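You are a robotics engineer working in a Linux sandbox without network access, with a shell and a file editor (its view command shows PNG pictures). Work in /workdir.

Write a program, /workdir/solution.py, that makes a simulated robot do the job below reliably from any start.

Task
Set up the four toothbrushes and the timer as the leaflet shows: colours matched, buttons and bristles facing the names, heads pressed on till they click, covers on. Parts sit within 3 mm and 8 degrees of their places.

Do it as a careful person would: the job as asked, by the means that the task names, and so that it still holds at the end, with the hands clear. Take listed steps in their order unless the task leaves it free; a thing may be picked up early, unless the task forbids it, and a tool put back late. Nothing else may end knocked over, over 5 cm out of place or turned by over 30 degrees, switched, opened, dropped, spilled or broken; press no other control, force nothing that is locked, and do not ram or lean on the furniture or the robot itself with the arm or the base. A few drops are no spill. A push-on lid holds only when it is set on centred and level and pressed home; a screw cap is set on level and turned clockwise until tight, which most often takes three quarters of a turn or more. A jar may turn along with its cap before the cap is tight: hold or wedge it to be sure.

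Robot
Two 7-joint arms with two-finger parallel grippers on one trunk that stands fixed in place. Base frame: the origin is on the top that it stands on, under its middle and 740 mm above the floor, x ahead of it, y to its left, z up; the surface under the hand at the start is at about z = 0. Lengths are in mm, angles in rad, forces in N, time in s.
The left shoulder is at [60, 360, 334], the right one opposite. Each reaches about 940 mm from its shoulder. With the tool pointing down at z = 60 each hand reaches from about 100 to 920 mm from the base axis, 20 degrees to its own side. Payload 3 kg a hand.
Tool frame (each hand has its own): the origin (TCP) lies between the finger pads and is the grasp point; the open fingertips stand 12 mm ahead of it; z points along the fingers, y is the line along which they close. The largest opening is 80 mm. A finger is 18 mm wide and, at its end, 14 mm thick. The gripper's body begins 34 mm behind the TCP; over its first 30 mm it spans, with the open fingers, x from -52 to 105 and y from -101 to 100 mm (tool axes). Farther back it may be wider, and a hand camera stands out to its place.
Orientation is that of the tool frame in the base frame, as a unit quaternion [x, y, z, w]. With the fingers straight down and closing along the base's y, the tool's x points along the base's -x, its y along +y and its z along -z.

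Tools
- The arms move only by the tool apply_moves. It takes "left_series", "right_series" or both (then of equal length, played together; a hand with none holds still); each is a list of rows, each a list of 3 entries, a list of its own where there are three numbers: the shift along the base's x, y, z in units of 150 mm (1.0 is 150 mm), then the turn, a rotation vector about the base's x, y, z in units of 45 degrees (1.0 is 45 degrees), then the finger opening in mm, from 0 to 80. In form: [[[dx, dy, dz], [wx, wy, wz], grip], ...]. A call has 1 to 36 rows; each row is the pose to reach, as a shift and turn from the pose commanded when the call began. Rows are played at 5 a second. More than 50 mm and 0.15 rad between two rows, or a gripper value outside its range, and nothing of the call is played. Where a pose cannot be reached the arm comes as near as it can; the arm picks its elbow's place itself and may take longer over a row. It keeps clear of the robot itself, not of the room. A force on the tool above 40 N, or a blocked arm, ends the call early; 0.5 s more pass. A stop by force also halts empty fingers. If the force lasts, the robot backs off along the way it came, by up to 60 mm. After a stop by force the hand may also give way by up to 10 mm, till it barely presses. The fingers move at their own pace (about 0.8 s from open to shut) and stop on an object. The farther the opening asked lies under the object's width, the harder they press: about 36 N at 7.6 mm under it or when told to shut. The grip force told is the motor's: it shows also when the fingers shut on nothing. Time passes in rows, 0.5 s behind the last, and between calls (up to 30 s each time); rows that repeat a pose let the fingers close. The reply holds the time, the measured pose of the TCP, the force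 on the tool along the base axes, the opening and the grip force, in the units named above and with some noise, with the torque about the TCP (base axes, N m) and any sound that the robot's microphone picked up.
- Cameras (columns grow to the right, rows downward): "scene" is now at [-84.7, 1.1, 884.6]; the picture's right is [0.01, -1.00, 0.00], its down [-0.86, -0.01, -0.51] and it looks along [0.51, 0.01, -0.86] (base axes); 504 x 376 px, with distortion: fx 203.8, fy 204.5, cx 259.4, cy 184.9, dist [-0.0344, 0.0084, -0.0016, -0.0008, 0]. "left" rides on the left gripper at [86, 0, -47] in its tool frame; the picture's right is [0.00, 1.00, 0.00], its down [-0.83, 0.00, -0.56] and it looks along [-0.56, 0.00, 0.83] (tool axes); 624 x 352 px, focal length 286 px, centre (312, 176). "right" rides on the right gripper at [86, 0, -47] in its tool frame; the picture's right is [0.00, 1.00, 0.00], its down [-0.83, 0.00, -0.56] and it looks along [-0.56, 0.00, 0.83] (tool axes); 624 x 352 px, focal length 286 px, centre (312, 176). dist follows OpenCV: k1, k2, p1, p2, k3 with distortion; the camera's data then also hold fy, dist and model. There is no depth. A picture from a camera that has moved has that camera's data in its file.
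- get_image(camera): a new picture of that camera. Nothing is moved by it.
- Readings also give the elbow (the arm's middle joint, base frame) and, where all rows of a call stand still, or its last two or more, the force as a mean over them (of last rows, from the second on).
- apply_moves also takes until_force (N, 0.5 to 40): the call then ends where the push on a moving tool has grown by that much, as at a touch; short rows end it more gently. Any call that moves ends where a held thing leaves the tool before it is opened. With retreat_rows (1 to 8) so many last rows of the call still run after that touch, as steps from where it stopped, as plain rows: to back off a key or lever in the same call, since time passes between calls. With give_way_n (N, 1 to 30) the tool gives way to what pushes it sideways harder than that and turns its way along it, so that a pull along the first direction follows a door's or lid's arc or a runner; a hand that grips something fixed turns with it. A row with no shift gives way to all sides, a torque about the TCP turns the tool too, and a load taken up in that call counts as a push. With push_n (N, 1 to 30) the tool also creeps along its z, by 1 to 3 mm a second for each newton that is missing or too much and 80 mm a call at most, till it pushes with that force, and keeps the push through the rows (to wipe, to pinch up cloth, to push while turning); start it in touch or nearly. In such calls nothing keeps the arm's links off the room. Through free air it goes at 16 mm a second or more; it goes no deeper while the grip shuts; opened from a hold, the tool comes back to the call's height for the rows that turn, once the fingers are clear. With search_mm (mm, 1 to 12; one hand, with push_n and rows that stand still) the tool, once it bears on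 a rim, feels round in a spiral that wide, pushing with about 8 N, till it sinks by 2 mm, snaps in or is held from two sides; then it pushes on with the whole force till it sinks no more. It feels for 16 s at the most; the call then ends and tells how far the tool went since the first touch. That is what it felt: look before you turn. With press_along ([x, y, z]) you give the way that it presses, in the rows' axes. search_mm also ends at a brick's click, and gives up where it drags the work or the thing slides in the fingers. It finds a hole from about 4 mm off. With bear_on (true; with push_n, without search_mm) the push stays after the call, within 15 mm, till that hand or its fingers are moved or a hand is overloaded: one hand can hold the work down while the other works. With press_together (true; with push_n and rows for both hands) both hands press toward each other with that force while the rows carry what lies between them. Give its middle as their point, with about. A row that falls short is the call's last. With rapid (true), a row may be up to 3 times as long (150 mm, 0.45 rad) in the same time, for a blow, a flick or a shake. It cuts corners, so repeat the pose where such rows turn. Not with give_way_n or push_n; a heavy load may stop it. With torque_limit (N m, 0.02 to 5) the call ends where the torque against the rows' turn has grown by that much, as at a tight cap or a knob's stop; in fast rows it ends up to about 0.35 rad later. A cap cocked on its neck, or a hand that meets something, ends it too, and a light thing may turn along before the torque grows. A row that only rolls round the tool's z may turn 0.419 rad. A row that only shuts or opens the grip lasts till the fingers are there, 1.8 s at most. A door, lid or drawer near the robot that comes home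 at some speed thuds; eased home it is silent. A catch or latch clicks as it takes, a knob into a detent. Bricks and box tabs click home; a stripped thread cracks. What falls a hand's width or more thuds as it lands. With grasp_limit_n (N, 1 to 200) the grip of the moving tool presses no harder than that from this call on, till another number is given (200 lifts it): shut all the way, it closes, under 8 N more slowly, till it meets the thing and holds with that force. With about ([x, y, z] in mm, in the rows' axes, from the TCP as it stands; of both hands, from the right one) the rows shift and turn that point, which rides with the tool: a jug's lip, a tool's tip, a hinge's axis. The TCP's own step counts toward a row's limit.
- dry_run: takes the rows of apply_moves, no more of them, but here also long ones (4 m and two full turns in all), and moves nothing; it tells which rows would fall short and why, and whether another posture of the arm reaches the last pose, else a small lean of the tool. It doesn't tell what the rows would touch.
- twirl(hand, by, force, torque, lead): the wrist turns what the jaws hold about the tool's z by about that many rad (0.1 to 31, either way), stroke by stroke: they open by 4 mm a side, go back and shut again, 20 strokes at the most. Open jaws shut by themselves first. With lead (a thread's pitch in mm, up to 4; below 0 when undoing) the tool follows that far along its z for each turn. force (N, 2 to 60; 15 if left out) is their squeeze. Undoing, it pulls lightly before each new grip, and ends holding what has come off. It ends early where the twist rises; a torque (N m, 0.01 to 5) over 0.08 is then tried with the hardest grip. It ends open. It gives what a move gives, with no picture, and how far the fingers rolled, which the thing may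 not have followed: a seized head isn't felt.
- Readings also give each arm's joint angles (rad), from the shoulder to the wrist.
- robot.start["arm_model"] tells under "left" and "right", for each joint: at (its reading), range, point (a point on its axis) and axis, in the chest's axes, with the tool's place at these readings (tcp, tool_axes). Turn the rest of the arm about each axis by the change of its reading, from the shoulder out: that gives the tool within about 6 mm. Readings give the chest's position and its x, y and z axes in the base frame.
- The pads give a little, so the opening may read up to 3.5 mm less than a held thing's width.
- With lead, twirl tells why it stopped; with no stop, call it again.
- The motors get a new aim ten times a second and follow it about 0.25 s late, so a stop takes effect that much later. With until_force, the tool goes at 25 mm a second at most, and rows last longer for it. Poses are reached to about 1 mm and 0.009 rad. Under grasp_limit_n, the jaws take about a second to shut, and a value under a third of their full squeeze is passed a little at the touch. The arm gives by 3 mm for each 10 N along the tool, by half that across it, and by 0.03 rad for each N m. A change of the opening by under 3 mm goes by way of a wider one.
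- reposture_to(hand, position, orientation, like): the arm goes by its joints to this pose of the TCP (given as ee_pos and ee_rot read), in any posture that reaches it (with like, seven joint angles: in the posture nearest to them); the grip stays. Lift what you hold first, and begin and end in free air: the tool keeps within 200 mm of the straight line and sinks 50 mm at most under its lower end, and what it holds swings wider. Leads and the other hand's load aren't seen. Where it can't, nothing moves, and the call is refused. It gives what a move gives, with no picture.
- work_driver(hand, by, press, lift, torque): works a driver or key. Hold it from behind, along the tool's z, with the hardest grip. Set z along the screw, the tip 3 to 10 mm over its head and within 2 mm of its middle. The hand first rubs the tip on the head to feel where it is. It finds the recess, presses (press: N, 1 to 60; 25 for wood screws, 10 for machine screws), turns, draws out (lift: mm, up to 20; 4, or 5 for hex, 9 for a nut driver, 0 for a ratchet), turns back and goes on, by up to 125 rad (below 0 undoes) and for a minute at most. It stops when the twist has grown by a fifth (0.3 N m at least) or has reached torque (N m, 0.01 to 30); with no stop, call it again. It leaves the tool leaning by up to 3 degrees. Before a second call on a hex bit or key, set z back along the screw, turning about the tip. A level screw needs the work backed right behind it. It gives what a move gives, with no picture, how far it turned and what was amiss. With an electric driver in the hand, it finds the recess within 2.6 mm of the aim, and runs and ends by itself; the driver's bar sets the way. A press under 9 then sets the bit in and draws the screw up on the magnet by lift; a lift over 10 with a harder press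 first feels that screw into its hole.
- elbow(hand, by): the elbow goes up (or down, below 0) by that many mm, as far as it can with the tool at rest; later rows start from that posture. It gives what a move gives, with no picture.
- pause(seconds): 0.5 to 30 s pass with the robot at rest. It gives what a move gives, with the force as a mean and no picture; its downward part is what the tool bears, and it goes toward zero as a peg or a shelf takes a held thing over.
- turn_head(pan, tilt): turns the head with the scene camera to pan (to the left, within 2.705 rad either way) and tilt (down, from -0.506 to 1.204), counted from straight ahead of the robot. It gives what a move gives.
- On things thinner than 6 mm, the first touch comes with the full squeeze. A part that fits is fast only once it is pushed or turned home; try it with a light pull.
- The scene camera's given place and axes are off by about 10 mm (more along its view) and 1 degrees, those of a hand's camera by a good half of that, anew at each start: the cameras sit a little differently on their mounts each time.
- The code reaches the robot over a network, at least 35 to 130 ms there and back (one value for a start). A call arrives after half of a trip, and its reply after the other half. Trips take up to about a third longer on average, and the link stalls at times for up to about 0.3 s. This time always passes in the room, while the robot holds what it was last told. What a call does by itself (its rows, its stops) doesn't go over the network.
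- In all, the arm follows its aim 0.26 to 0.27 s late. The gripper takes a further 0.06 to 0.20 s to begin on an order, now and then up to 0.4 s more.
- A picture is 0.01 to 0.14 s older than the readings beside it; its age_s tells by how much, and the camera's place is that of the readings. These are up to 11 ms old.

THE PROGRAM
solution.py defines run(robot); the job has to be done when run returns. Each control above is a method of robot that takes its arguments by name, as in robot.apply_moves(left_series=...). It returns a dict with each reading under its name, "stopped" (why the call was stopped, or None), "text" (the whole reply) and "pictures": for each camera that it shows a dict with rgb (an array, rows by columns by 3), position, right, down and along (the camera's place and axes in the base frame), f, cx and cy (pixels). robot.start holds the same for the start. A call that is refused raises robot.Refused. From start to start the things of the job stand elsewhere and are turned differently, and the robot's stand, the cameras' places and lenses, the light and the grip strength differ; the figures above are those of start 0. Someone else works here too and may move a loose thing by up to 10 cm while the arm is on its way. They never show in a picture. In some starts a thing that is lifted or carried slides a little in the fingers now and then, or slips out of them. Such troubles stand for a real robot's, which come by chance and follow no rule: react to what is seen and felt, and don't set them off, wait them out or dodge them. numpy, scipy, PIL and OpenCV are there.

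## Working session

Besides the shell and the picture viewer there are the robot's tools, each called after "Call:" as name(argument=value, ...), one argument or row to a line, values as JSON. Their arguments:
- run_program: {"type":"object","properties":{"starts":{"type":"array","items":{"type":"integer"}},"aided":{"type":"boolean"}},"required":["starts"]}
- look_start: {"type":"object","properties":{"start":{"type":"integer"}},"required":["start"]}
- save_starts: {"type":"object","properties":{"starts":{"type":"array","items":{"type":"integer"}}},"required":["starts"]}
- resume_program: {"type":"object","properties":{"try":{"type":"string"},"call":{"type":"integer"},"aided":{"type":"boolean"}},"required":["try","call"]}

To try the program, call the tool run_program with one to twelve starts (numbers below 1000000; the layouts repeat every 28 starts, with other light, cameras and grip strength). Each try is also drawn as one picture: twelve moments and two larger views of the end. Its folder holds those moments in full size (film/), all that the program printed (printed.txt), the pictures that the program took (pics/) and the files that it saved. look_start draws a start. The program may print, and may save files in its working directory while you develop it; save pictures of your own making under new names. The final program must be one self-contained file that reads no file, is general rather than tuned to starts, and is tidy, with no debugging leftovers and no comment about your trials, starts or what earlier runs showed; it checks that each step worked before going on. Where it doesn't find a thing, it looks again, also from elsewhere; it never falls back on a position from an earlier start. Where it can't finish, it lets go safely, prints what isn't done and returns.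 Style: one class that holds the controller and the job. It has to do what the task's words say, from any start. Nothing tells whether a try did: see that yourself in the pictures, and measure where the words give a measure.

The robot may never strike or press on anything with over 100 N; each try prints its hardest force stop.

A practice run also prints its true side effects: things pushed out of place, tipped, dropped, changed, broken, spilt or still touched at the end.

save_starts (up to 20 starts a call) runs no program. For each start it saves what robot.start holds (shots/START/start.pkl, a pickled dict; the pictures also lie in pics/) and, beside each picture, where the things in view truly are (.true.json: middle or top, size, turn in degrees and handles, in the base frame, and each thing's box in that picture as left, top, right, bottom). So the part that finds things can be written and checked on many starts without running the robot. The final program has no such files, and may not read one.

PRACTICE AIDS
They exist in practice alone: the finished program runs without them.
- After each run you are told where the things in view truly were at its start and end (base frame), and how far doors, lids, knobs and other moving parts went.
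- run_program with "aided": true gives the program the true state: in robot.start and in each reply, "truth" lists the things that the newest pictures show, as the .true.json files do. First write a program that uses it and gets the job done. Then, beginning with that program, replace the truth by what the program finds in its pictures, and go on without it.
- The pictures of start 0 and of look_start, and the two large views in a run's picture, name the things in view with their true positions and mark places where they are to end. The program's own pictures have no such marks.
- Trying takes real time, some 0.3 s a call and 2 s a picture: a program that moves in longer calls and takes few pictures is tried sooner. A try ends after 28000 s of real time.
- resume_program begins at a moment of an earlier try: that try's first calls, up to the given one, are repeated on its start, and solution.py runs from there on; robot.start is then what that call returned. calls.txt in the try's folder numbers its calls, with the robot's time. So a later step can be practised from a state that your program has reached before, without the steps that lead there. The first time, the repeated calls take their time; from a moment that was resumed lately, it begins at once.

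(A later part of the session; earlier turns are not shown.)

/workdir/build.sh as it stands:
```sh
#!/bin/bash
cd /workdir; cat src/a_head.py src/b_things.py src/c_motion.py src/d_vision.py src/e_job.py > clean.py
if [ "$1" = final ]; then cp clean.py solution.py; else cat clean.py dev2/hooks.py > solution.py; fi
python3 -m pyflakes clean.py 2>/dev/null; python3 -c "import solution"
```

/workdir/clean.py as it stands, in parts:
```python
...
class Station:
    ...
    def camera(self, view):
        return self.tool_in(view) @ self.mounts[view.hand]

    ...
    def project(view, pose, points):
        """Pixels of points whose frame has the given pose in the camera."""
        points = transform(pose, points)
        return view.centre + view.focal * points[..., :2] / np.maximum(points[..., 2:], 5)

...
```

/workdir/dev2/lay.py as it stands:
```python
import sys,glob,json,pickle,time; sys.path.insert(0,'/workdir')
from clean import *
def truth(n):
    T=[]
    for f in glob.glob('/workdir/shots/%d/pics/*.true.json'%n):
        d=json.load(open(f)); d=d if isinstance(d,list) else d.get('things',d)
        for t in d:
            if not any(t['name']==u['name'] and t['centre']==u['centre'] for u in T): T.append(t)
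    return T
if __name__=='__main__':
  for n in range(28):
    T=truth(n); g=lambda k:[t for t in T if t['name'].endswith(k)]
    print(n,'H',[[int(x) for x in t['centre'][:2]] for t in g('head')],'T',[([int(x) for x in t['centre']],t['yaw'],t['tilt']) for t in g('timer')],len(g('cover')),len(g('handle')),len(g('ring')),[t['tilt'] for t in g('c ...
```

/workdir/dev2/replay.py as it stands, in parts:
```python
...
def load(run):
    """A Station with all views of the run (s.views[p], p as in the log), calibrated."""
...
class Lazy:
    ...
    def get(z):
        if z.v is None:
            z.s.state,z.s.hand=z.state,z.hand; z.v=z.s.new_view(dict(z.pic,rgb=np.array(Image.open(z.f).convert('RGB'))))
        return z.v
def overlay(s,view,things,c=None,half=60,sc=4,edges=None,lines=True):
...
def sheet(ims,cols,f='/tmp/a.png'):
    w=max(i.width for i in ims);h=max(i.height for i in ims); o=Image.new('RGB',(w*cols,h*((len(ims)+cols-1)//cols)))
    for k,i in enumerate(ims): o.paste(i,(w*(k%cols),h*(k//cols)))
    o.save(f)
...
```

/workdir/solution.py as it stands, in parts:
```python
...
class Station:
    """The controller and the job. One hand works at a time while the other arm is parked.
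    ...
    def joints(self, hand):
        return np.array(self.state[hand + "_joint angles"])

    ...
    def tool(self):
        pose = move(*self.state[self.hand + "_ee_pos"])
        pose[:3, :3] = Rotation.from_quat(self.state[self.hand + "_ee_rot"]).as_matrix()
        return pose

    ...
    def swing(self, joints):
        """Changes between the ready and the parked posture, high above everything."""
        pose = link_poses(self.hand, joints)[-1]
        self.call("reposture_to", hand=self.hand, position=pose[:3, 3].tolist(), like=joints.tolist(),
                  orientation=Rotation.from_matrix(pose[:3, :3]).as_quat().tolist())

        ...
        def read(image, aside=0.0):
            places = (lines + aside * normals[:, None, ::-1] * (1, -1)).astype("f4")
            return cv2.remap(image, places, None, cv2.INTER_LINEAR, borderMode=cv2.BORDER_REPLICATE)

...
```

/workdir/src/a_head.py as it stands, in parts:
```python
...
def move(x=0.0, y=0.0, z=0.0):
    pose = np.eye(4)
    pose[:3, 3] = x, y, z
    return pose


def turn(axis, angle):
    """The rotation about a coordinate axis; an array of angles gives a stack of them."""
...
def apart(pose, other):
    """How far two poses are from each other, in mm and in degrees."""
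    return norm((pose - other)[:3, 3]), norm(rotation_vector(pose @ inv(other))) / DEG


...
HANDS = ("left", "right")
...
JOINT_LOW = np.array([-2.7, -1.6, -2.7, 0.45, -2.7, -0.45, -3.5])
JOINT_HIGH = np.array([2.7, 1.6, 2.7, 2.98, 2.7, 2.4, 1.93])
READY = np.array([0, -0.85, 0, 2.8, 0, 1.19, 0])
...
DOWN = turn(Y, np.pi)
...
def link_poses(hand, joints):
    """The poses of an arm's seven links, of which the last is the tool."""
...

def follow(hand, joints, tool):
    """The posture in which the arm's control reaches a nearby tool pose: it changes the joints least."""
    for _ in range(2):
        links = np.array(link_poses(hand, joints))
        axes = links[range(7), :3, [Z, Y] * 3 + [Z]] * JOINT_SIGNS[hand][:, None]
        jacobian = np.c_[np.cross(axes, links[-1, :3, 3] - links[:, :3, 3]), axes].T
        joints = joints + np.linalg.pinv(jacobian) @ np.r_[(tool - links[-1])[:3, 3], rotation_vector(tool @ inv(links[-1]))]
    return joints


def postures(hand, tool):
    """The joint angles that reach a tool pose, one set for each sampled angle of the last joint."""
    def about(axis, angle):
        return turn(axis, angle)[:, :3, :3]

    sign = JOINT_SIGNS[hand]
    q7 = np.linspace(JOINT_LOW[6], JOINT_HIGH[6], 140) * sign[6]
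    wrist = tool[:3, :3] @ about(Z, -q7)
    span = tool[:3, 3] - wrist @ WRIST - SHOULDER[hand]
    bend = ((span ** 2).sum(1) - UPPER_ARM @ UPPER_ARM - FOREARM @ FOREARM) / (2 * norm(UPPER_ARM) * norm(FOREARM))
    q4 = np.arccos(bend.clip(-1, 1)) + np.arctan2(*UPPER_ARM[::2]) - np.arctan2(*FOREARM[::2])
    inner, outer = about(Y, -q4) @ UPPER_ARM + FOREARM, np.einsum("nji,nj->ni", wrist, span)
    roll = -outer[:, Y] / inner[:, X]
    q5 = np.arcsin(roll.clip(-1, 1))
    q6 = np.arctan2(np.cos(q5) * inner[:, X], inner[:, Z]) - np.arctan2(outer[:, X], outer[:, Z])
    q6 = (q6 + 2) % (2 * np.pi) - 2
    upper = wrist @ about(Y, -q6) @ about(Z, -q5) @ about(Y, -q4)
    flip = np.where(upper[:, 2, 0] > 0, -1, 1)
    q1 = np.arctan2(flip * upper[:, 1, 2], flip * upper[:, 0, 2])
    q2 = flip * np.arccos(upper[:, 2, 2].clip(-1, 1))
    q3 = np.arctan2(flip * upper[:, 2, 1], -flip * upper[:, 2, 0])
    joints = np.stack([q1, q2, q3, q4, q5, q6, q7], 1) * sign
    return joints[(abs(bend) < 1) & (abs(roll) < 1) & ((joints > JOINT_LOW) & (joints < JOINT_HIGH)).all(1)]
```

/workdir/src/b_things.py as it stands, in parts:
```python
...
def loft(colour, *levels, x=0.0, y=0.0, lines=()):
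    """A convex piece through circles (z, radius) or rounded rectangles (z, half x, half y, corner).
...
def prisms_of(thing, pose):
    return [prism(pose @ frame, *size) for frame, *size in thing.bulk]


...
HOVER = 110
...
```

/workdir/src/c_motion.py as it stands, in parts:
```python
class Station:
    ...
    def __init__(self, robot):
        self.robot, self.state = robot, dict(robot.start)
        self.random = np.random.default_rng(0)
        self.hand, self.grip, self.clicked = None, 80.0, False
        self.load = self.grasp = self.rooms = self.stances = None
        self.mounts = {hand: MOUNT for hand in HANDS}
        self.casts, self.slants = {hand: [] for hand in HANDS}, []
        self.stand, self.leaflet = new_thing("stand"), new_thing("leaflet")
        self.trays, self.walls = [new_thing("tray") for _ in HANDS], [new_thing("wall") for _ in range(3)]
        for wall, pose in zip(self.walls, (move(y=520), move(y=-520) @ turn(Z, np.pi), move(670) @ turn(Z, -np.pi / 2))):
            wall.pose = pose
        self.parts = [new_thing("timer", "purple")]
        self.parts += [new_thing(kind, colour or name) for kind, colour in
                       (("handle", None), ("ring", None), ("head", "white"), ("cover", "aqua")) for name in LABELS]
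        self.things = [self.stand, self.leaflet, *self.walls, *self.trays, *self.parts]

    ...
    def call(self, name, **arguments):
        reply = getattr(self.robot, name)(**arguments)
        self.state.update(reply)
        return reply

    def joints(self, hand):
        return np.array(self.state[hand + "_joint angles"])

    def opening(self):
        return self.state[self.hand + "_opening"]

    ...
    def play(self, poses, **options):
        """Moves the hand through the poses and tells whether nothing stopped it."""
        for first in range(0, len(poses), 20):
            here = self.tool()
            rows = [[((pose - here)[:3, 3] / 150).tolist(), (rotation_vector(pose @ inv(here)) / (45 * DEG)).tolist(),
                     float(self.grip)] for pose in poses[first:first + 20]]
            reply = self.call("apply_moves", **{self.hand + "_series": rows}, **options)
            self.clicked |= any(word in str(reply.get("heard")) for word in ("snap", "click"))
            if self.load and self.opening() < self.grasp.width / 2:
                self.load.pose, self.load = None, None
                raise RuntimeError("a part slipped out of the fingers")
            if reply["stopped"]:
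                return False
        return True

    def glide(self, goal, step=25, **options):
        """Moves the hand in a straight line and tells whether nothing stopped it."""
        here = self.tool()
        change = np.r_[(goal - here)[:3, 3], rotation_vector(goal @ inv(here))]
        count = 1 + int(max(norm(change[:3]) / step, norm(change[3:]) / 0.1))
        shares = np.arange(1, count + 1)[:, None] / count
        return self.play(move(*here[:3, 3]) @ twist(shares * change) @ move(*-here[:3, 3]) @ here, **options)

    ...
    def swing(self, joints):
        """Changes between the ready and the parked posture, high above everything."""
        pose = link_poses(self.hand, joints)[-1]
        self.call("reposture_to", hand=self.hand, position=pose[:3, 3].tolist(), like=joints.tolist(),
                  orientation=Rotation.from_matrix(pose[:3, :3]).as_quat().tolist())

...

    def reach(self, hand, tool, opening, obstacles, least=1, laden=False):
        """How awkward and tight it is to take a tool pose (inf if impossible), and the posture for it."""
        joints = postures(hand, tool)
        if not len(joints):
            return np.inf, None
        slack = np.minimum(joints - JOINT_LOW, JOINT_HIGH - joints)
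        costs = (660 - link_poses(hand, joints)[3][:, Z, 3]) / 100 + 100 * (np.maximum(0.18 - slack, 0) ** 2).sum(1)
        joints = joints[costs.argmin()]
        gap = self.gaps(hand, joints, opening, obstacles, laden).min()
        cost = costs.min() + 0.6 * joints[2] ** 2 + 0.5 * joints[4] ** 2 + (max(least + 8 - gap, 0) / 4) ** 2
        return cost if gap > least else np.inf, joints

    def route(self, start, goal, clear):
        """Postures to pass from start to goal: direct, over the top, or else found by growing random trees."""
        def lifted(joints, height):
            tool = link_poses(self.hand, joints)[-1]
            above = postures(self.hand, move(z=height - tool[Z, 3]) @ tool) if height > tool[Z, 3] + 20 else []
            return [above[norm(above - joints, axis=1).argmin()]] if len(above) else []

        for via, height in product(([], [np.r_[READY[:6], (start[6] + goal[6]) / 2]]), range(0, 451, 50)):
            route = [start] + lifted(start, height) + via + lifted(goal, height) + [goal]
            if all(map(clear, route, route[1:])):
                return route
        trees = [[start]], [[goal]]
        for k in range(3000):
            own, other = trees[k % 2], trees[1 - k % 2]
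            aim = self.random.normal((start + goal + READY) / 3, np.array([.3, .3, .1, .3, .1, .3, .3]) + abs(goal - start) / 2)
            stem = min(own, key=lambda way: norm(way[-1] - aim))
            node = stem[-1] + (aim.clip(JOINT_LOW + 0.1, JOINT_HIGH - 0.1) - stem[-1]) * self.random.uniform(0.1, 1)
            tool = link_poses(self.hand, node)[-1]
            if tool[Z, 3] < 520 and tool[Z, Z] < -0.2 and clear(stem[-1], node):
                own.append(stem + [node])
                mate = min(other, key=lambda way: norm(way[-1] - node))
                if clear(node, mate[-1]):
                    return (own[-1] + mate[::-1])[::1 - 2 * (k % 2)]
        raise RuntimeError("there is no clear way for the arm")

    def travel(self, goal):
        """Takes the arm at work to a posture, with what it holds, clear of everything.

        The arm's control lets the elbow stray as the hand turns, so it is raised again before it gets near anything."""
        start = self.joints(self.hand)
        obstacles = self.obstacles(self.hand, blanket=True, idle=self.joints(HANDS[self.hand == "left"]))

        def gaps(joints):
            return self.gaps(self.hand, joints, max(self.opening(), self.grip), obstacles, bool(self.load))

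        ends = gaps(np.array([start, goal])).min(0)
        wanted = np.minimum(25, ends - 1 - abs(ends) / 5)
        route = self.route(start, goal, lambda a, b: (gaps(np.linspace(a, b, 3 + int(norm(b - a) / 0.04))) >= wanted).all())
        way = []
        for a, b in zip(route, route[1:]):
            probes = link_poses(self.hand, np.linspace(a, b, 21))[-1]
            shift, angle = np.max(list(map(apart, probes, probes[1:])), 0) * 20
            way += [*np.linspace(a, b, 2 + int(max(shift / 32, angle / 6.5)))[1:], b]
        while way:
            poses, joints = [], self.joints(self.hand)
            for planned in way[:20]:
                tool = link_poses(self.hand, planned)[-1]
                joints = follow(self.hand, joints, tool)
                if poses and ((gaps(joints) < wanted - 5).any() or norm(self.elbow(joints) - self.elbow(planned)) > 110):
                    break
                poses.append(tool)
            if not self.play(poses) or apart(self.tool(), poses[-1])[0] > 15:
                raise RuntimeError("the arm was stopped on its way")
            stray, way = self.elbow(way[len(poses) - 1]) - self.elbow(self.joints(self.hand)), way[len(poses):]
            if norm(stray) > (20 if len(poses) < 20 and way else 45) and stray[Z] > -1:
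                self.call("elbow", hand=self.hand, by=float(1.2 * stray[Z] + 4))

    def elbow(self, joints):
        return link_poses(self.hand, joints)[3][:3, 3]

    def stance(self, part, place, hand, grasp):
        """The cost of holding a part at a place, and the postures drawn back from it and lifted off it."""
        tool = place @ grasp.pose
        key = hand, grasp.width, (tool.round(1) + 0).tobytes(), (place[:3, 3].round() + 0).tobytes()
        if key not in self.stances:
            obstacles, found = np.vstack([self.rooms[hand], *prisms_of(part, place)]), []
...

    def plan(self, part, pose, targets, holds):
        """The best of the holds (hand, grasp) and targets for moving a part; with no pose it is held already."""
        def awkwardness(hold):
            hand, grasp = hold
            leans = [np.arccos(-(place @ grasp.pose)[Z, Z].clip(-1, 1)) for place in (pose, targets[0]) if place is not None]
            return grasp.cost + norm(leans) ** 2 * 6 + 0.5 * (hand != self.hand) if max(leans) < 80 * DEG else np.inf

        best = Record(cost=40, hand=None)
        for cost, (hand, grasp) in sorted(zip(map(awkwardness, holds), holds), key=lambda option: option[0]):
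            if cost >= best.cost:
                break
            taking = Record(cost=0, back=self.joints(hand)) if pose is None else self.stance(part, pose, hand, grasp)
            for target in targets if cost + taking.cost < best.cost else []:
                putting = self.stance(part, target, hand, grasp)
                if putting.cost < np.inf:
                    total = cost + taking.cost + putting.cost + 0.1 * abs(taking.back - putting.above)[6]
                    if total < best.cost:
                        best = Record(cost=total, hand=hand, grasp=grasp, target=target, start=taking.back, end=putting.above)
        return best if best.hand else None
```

```bash
cd /workdir; grep -l reposture runs/00*/solution.py runs/01*/solution.py 2>/dev/null | cut -d/ -f2 | tr '\n' ' '; python3 - <<'E'
f='src/a_head.py'; t=open(f).read()
t=t.replace("""    q7 = np.linspace(JOINT_LOW[6], JOINT_HIGH[6], 140) * sign[6]
""","""    q7 = np.repeat(np.linspace(JOINT_LOW[6], JOINT_HIGH[6], 140) * sign[6], 2)
""").replace("""    q5 = np.arcsin(roll.clip(-1, 1))
""","""    q5 = np.arcsin(roll.clip(-1, 1))
    q5[1::2] = np.copysign(np.pi, q5[1::2]) - q5[1::2]
""").replace("one set for each sampled angle","up to two sets for each sampled angle")
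t=t.replace("JOINT_HIGH = np.array([2.7, 1.6, 2.7, 2.98,","JOINT_HIGH = np.array([2.7, 1.6, 2.7, 2.99,")
open(f,'w').write(t)
E
./build.sh final; cat >> solution.py <<'E'

def run(robot):
    np.set_printoptions(suppress=True, precision=2, linewidth=200)
    s = Station(robot); s.hand = 'right'
    def go(q):
        q = np.array(q, float); t = s.state['t']; a = s.joints('right')
        try: s.swing(q)
        except robot.Refused as e: print('refused', str(e)[:150]); return
        print('d%.2f t%.1f err%.3f pos%.1f' % (abs(q - a).max(), s.state['t'] - t, abs(s.joints('right') - q).max(), apart(s.tool(), link_poses('right', q)[-1])[0]), s.state['stopped'] or '')
    go(READY); go(READY + [0.02, 0, 0, 0, 0, 0, 0]); go(READY + [0.3, 0, -0.3, 0, 0, 0, 0]); go(READY + [0, .4, 0, -.3, 0, 0, -2])
    T = move(260, -340, 260) @ DOWN
    P = postures('right', T); print(len(P), P[abs(P[:, 4]).argmax()])
    P = P[(P[:, 6] > -3.2)]
    k = abs(P[:, 2]).argmin(); go(P[k])
    for d in (.3, .6, -.6): go(P[abs(P[:, 2] - d).argmin()])
    P = postures('right', move(330, -340, 260) @ DOWN); q = P[abs(P[:, 4]).argmax()]; print(q); go(q); go(READY); go([.9,.5,0,1.6,0,1,1]); go([-.2,0,0,2.2,0,1,-3])
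E
```

```text
007_start0 008_start0 009_start0 010_start0 011_start0 012_start0 013_start1 013_start22 014_start1 014_start12 014_start16 014_start19 014_start23 014_start26 014_start3 014_start58 014_start6 014_start9 015_start0 016_start0 016_start1 016_start3 016_start6 017_start0 017_start1 017_start3 017_start6 
```

Call:
run_program(
  starts=[3],
  aided=true,
)

```text
start 3: the program crashed; ended at 7 s after 4 calls; force stops 0; side effects: none; picture: runs/018_start3/film.png
truly, at the start (base frame, mm): stone toothbrush stand middle [227.0, -48.0, 15.0], turned 48.0 degrees; blue toothbrush handle middle [402.0, 221.0, 78.0], turned -91.0 degrees; bristle cover middle [201.0, -371.0, 15.0], turned -127.0 degrees; pink toothbrush handle middle [404.0, 333.0, 78.0], turned -91.0 degrees; bristle cover middle [423.0, -93.0, 15.0], turned -63.0 degrees; green toothbrush handle middle [401.0, 165.0, 78.0], turned -91.0 degrees; bristle cover middle [401.0, -467.0, 19.0], turned -50.0 degrees; orange toothbrush handle middle [403.0, 277.0, 78.0], turned -91.0 degrees; bristle cover middle [498.0, -356.0, 15.0], turned -31.0 degrees; brush head middle [355.0, -301.0, 44.0], turned -90.0 degrees; brush head middle [355.0, -357.0, 44.0], turned -90.0 degrees; brush head middle [355.0, -413.0, 44.0], turned -90.0 degrees; brush head middle [355.0, -469.0, 44.0], turned -90.0 degrees; toothbrush leaflet middle [603.0, -10.0, 133.0], turned -85.0 degrees; brush head tray middle [355.0, -385.0, 10.0], turned -90.0 degrees; cotton bud box middle [685.0, -515.0, 20.0], turned -96.0 degrees
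truly, at the end (base frame, mm): stone toothbrush stand middle [227.0, -48.0, 15.0], turned 48.0 degrees; blue toothbrush handle middle [402.0, 221.0, 78.0], turned -91.0 degrees; blue marker ring middle [313.0, 279.0, 14.0], turned -91.0 degrees; bristle cover middle [201.0, -371.0, 15.0], turned -127.0 degrees; pink toothbrush handle middle [404.0, 333.0, 78.0], turned -91.0 degrees; pink marker ring middle [311.0, 167.0, 14.0], turned -91.0 degrees; bristle cover middle [423.0, -93.0, 15.0], turned -63.0 degrees; green toothbrush handle middle [401.0, 165.0, 78.0], turned -91.0 degrees; green marker ring middle [314.0, 335.0, 14.0], turned -91.0 degrees; bristle cover middle [401.0, -467.0, 19.0], turned -50.0 degrees; orange toothbrush handle middle [403.0, 277.0, 78.0], turned -91.0 degrees; orange marker ring middle [312.0, 223.0, 14.0], turned -91.0 degrees; bristle cover middle [498.0, -356.0, 15.0], turned -31.0 degrees; sand timer middle [210.0, -451.0, 47.0], turned -130.0 degrees; brush head middle [355.0, -301.0, 44.0], turned -90.0 degrees; brush head middle [355.0, -357.0, 44.0], turned -90.0 degrees
truly, parts that move: baby oil bottle flip lid turns from 0 (shut) to 150 (open) degrees: -0 at the start, -0 to -0 on the way, -0 at the end
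d0.66 t1.9 err0.007 pos0.5 
d0.03 t0.8 err0.015 pos0.5 
d0.31 t1.2 err0.017 pos0.6 
d1.99 t3.4 err0.023 pos0.5 
Traceback (most recent call last):
  File "solution.py", line 1188, in run
    P = postures('right', T); print(len(P), P[abs(P[:, 4]).argmax()])
                                              ~~~~~~~~~~~~~~~~~~~^^
ValueError: attempt to get argmax of an empty sequence
```

```bash
cd /workdir; sed -i 's/move(260, -340, 260)/move(400, -340, 260)/; s/move(330, -340, 260)/move(340, -340, 200)/; s/^    go(READY); go(READY + \[0.02.*/    go(READY)/' solution.py; python3 -c "
from clean import *
for T in (move(400,-340,260),move(340,-340,200)):
    P=postures('right',T@DOWN); print(len(P),P[abs(P[:,4]).argmax()].round(2))"
```

```text
49 [-1.31 -1.59  1.15  2.69  1.2   1.77 -0.88]
14 [ 1.15 -1.52 -1.26  2.93 -1.25  1.59  0.95]
```

Call:
run_program(
  starts=[3],
  aided=true,
)

```text
start 3: the program ran to its end; ended at 15 s after 9 calls; force stops 0; side effects: none; picture: runs/019_start3/film.png
truly, at the start (base frame, mm): stone toothbrush stand middle [227.0, -48.0, 15.0], turned 48.0 degrees; blue toothbrush handle middle [402.0, 221.0, 78.0], turned -91.0 degrees; bristle cover middle [201.0, -371.0, 15.0], turned -127.0 degrees; pink toothbrush handle middle [404.0, 333.0, 78.0], turned -91.0 degrees; bristle cover middle [423.0, -93.0, 15.0], turned -63.0 degrees; green toothbrush handle middle [401.0, 165.0, 78.0], turned -91.0 degrees; bristle cover middle [401.0, -467.0, 19.0], turned -50.0 degrees; orange toothbrush handle middle [403.0, 277.0, 78.0], turned -91.0 degrees; bristle cover middle [498.0, -356.0, 15.0], turned -31.0 degrees; brush head middle [355.0, -301.0, 44.0], turned -90.0 degrees; brush head middle [355.0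, -357.0, 44.0], turned -90.0 degrees; brush head middle [355.0, -413.0, 44.0], turned -90.0 degrees; brush head middle [355.0, -469.0, 44.0], turned -90.0 degrees; toothbrush leaflet middle [603.0, -10.0, 133.0], turned -85.0 degrees; brush head tray middle [355.0, -385.0, 10.0], turned -90.0 degrees; cotton bud box middle [685.0, -515.0, 20.0], turned -96.0 degrees
truly, at the end (base frame, mm): stone toothbrush stand middle [227.0, -48.0, 15.0], turned 48.0 degrees; blue toothbrush handle middle [402.0, 221.0, 78.0], turned -91.0 degrees; blue marker ring middle [313.0, 279.0, 14.0], turned -91.0 degrees; bristle cover middle [201.0, -371.0, 15.0], turned -127.0 degrees; pink toothbrush handle middle [404.0, 333.0, 78.0], turned -91.0 degrees; pink marker ring middle [311.0, 167.0, 14.0], turned -91.0 degrees; bristle cover middle [423.0, -93.0, 15.0], turned -63.0 degrees; green toothbrush handle middle [401.0, 165.0, 78.0], turned -91.0 degrees; bristle cover middle [401.0, -467.0, 19.0], turned -50.0 degrees; orange toothbrush handle middle [403.0, 277.0, 78.0], turned -91.0 degrees; orange marker ring middle [312.0, 223.0, 14.0], turned -91.0 degrees; bristle cover middle [498.0, -356.0, 15.0], turned -31.0 degrees; sand timer middle [210.0, -451.0, 47.0], turned -130.0 degrees; brush head middle [355.0, -301.0, 44.0], turned -90.0 degrees; brush head middle [355.0, -357.0, 44.0], turned -90.0 degrees; brush head middle [355.0, -413.0, 44.0], turned -90.0 degrees
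truly, parts that move: baby oil bottle flip lid turns from 0 (shut) to 150 (open) degrees: -0 at the start, -0 to -0 on the way, -0 at the end
d0.66 t1.9 err0.009 pos0.4 
49 [-1.31 -1.59  1.15  2.69  1.2   1.77 -0.88]
d0.30 t1.2 err0.007 pos0.3 
d0.29 t1.3 err0.008 pos0.2 
d0.32 t1.2 err0.027 pos0.1 
d1.22 t2.7 err0.041 pos0.6 
[ 1.15 -1.52 -1.26  2.93 -1.25  1.59  0.95]
refused it found no way there; nothing moved
d0.61 t1.8 err0.003 pos0.4 
refused it found no way there; nothing moved
d3.00 t4.8 err0.072 pos0.3
```

```bash
cd /workdir; python3 - <<'E'
f='src/a_head.py'; t=open(f).read()
a=t.index('def follow('); b=t.index('def postures(')
t=t[:a]+t[b:]
open(f,'w').write(t)
f='src/c_motion.py'; t=open(f).read()
a=t.index('    def reach(self'); b=t.index('    def route(self')
t=t[:a]+'''    def reach(self, hand, tool, opening, obstacles, least=1, laden=False, near=None):
        """How awkward and tight it is to take a tool pose (inf if impossible), and the posture for it."""
        joints = postures(hand, tool)
        if near is not None:
            joints = joints[norm(joints - near, axis=1) < 1.3]
        if not len(joints):
            return np.inf, None
        slack = np.minimum(joints - JOINT_LOW, JOINT_HIGH - joints)
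        costs = (660 - link_poses(hand, joints)[3][:, Z, 3]) / 70 + 60 * (np.maximum(0.18 - slack, 0) ** 2).sum(1)
        costs += 0.6 * joints[:, 2] ** 2 + 0.5 * joints[:, 4] ** 2 + (0 if near is None else 2 * norm(joints - near, axis=1) ** 2)
        order = costs.argsort()[:(costs < costs.min() + 3).sum()]
        order = order[::1 + len(order) // 7]
        gap = self.gaps(hand, joints[order], opening, obstacles, laden).min(1)
        costs = np.where(gap > least, costs[order] + (np.maximum(least + 8 - gap, 0) / 4) ** 2, np.inf)
        return costs.min(), joints[order[costs.argmin()]]

'''+t[b:]
a=t.index('    def travel(self'); b=t.index('    def plan(self')
t=t[:a]+'''    def travel(self, goal):
        """Takes the arm at work to a posture, with what it holds, clear of everything."""
        start = self.joints(self.hand)
        obstacles = self.obstacles(self.hand, blanket=True, idle=self.joints(HANDS[self.hand == "left"]))

        def gaps(joints):
            return self.gaps(self.hand, joints, max(self.opening(), self.grip), obstacles, bool(self.load))

        ends = gaps(np.array([start, goal])).min(0)
        wanted = np.minimum(25, ends - 1 - abs(ends) / 5)
        route = self.route(start, goal, lambda a, b: (gaps(np.linspace(a, b, 3 + int(norm(b - a) / 0.04))) >= wanted).all())
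        for a, b in zip(route, route[1:]):
            self.leg(a, b)

    def leg(self, start, goal):
        """Moves the joints evenly, in pieces so short that the tool keeps near a straight line."""
        tools = link_poses(self.hand, np.linspace(start, goal, 9))[-1]
        if abs(tools[:, :3, 3] - np.linspace(tools[0, :3, 3], tools[-1, :3, 3], 9)).max() > 35:
            self.leg(start, (start + goal) / 2)
            return self.leg((start + goal) / 2, goal)
        try:
            self.swing(goal)
        except self.robot.Refused:
            all(self.glide(tool) for tool in tools[2::2])
        if self.state["stopped"] or apart(self.tool(), tools[-1])[0] > 15:
            raise RuntimeError("the arm was stopped on its way")

    def stance(self, part, place, hand, grasp):
        """The cost of holding a part at a place, and the postures drawn back from it and lifted off it."""
        tool = place @ grasp.pose
        key = hand, grasp.width, (tool.round(1) + 0).tobytes(), (place[:3, 3].round() + 0).tobytes()
        if key not in self.stances:
            obstacles, costs, found = np.vstack([self.rooms[hand], *prisms_of(part, place)]), [], [None]
            for goal in (tool, tool @ move(z=-HOVER), move(z=HOVER) @ tool):
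                cost, joints = (np.inf, None) if np.inf in costs else self.reach(
                    hand, goal, grasp.opening, obstacles, near=found[min(1, len(costs))])
                costs.append(cost)
                found.append(joints)
            doubt = sum(8 for failed in self.failed if failed[0] == hand and max(apart(failed[1], tool)) < 9)
            self.stances[key] = Record(cost=costs[0] + max(costs[1:]) / 2 + doubt, back=found[2], above=found[3])
        return self.stances[key]

'''+t[b:]
t=t.replace('''        """Changes between the ready and the parked posture, high above everything."""
''','''        """Moves the arm by its joints."""
''')
t=t.replace('''        self.state.update(reply)
        return reply
''','''        self.state.update(reply)
        self.clicked |= any(word in str(reply.get("heard")) for word in ("snap", "click"))
        if self.load and self.opening() < self.grasp.width / 2:
            self.load.pose, self.load = None, None
            raise RuntimeError("a part slipped out of the fingers")
        return reply
''').replace('''            reply = self.call("apply_moves", **{self.hand + "_series": rows}, **options)
            self.clicked |= any(word in str(reply.get("heard")) for word in ("snap", "click"))
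            if self.load and self.opening() < self.grasp.width / 2:
                self.load.pose, self.load = None, None
                raise RuntimeError("a part slipped out of the fingers")
            if reply["stopped"]:
''','''            if self.call("apply_moves", **{self.hand + "_series": rows}, **options)["stopped"]:
''').replace("self.casts, self.slants = {hand: [] for hand in HANDS}, []","self.casts, self.slants, self.failed = {hand: [] for hand in HANDS}, [], []")
t=t.replace("Record(cost=40, hand=None)","Record(cost=60, hand=None)")
open(f,'w').write(t)
f='dev2/plans.py'; t=open(f).read()
a=t.index("    ys=["); b=t.index("    return s")
t=t[:a]+'''    W=pickle.load(open('/workdir/dev2/walls.pkl','rb'))[n]; L=W[0][1,3]
    s.walls[0].pose=move(y=L); s.walls[1].pose=move(y=L-1290)@turn(Z,np.pi); s.walls[2].pose=move(690)@turn(Z,-np.pi/2); s.leaflet.pose=W[3]
'''+t[b:]
open(f,'w').write(t)
E
./build.sh; ./pl $(seq 0 27)
```

```text
0  28s
2 col12 33s
4  22s
6 col11 20s
8  23s
10  23s
12 
  FAIL cover orange [ 318. -150.    0.]tray0:22,cover0:14,mast0:4 / tray0:40 / ok:40 / ok:40
14 cor17 
  FAIL cover orange [ 202. -455.    0.]noik0:32,base0:4,col0:4 / noik1:12,noik0:10,base0:10 / ok:30,noik1:4,mast1:4 / ok:36,mast1:4
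16  32s
18 her20 
  FAIL cover green [ 205. -259.    0.]head0:22,should0:8,cover0:4 / head0:17,noik0:8,handle0:5 / ok:26,should0:8,idle1:4 / noik0:24,ok:14,cover0:2
20 cor12 34s
22 cor18> 43s
24  33s
26  31s
1 
  FAIL timer purple [ 221. -305.   33.]head0:74,noik0:42,tray0:6 / head0:98,tray0:21,wall0:3 / self0:195,ok:111,stand0:28 / self0:205,ok:114,stand0:32
 
  FAIL cover green [ 190. -281.    0.]should0:24,head0:8,base0:6 / base0:16,noik0:16,noik1:4 / ok:34,mast0:2,idle1:2 / ok:34,noik1:4,cover0:2
3 col17 20s
5 cor13 21s
7  21s
9 her16 23s
11 col13 27s
13 her17 col14 31s
15 her15 cor14 30s
17 col15 28s
19 her21 26s
21  25s
23  23s
25  27s
27  33s
```

```bash
cd /workdir/dev2; cat > t4.py <<'E'
from replay import *
s=load('017_start0'); ims=[]
for p in range(1,11):
    v=s.views[p].get()
    if v.hand!='right' or len(ims)>1: continue
    c=s.project(v,inv(s.camera(v)),np.array([[60,-360,60.]]))[0]
    if not(0<c[0]<624 and -60<c[1]<420): continue
    T=Record(pose=move(60,-360),pieces=[loft('x',(0,115,98,70),(30,115,98,70),x=-40),loft('x',(0,97,74,67),(145,97,74,67),x=-30),loft('x',(0,66),(400,66))])
    ims.append(overlay(s,v,[T],c=c,half=130,sc=2)); print(p)
sheet(ims,2)
E
python3 t4.py
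```

```text
7
8
```

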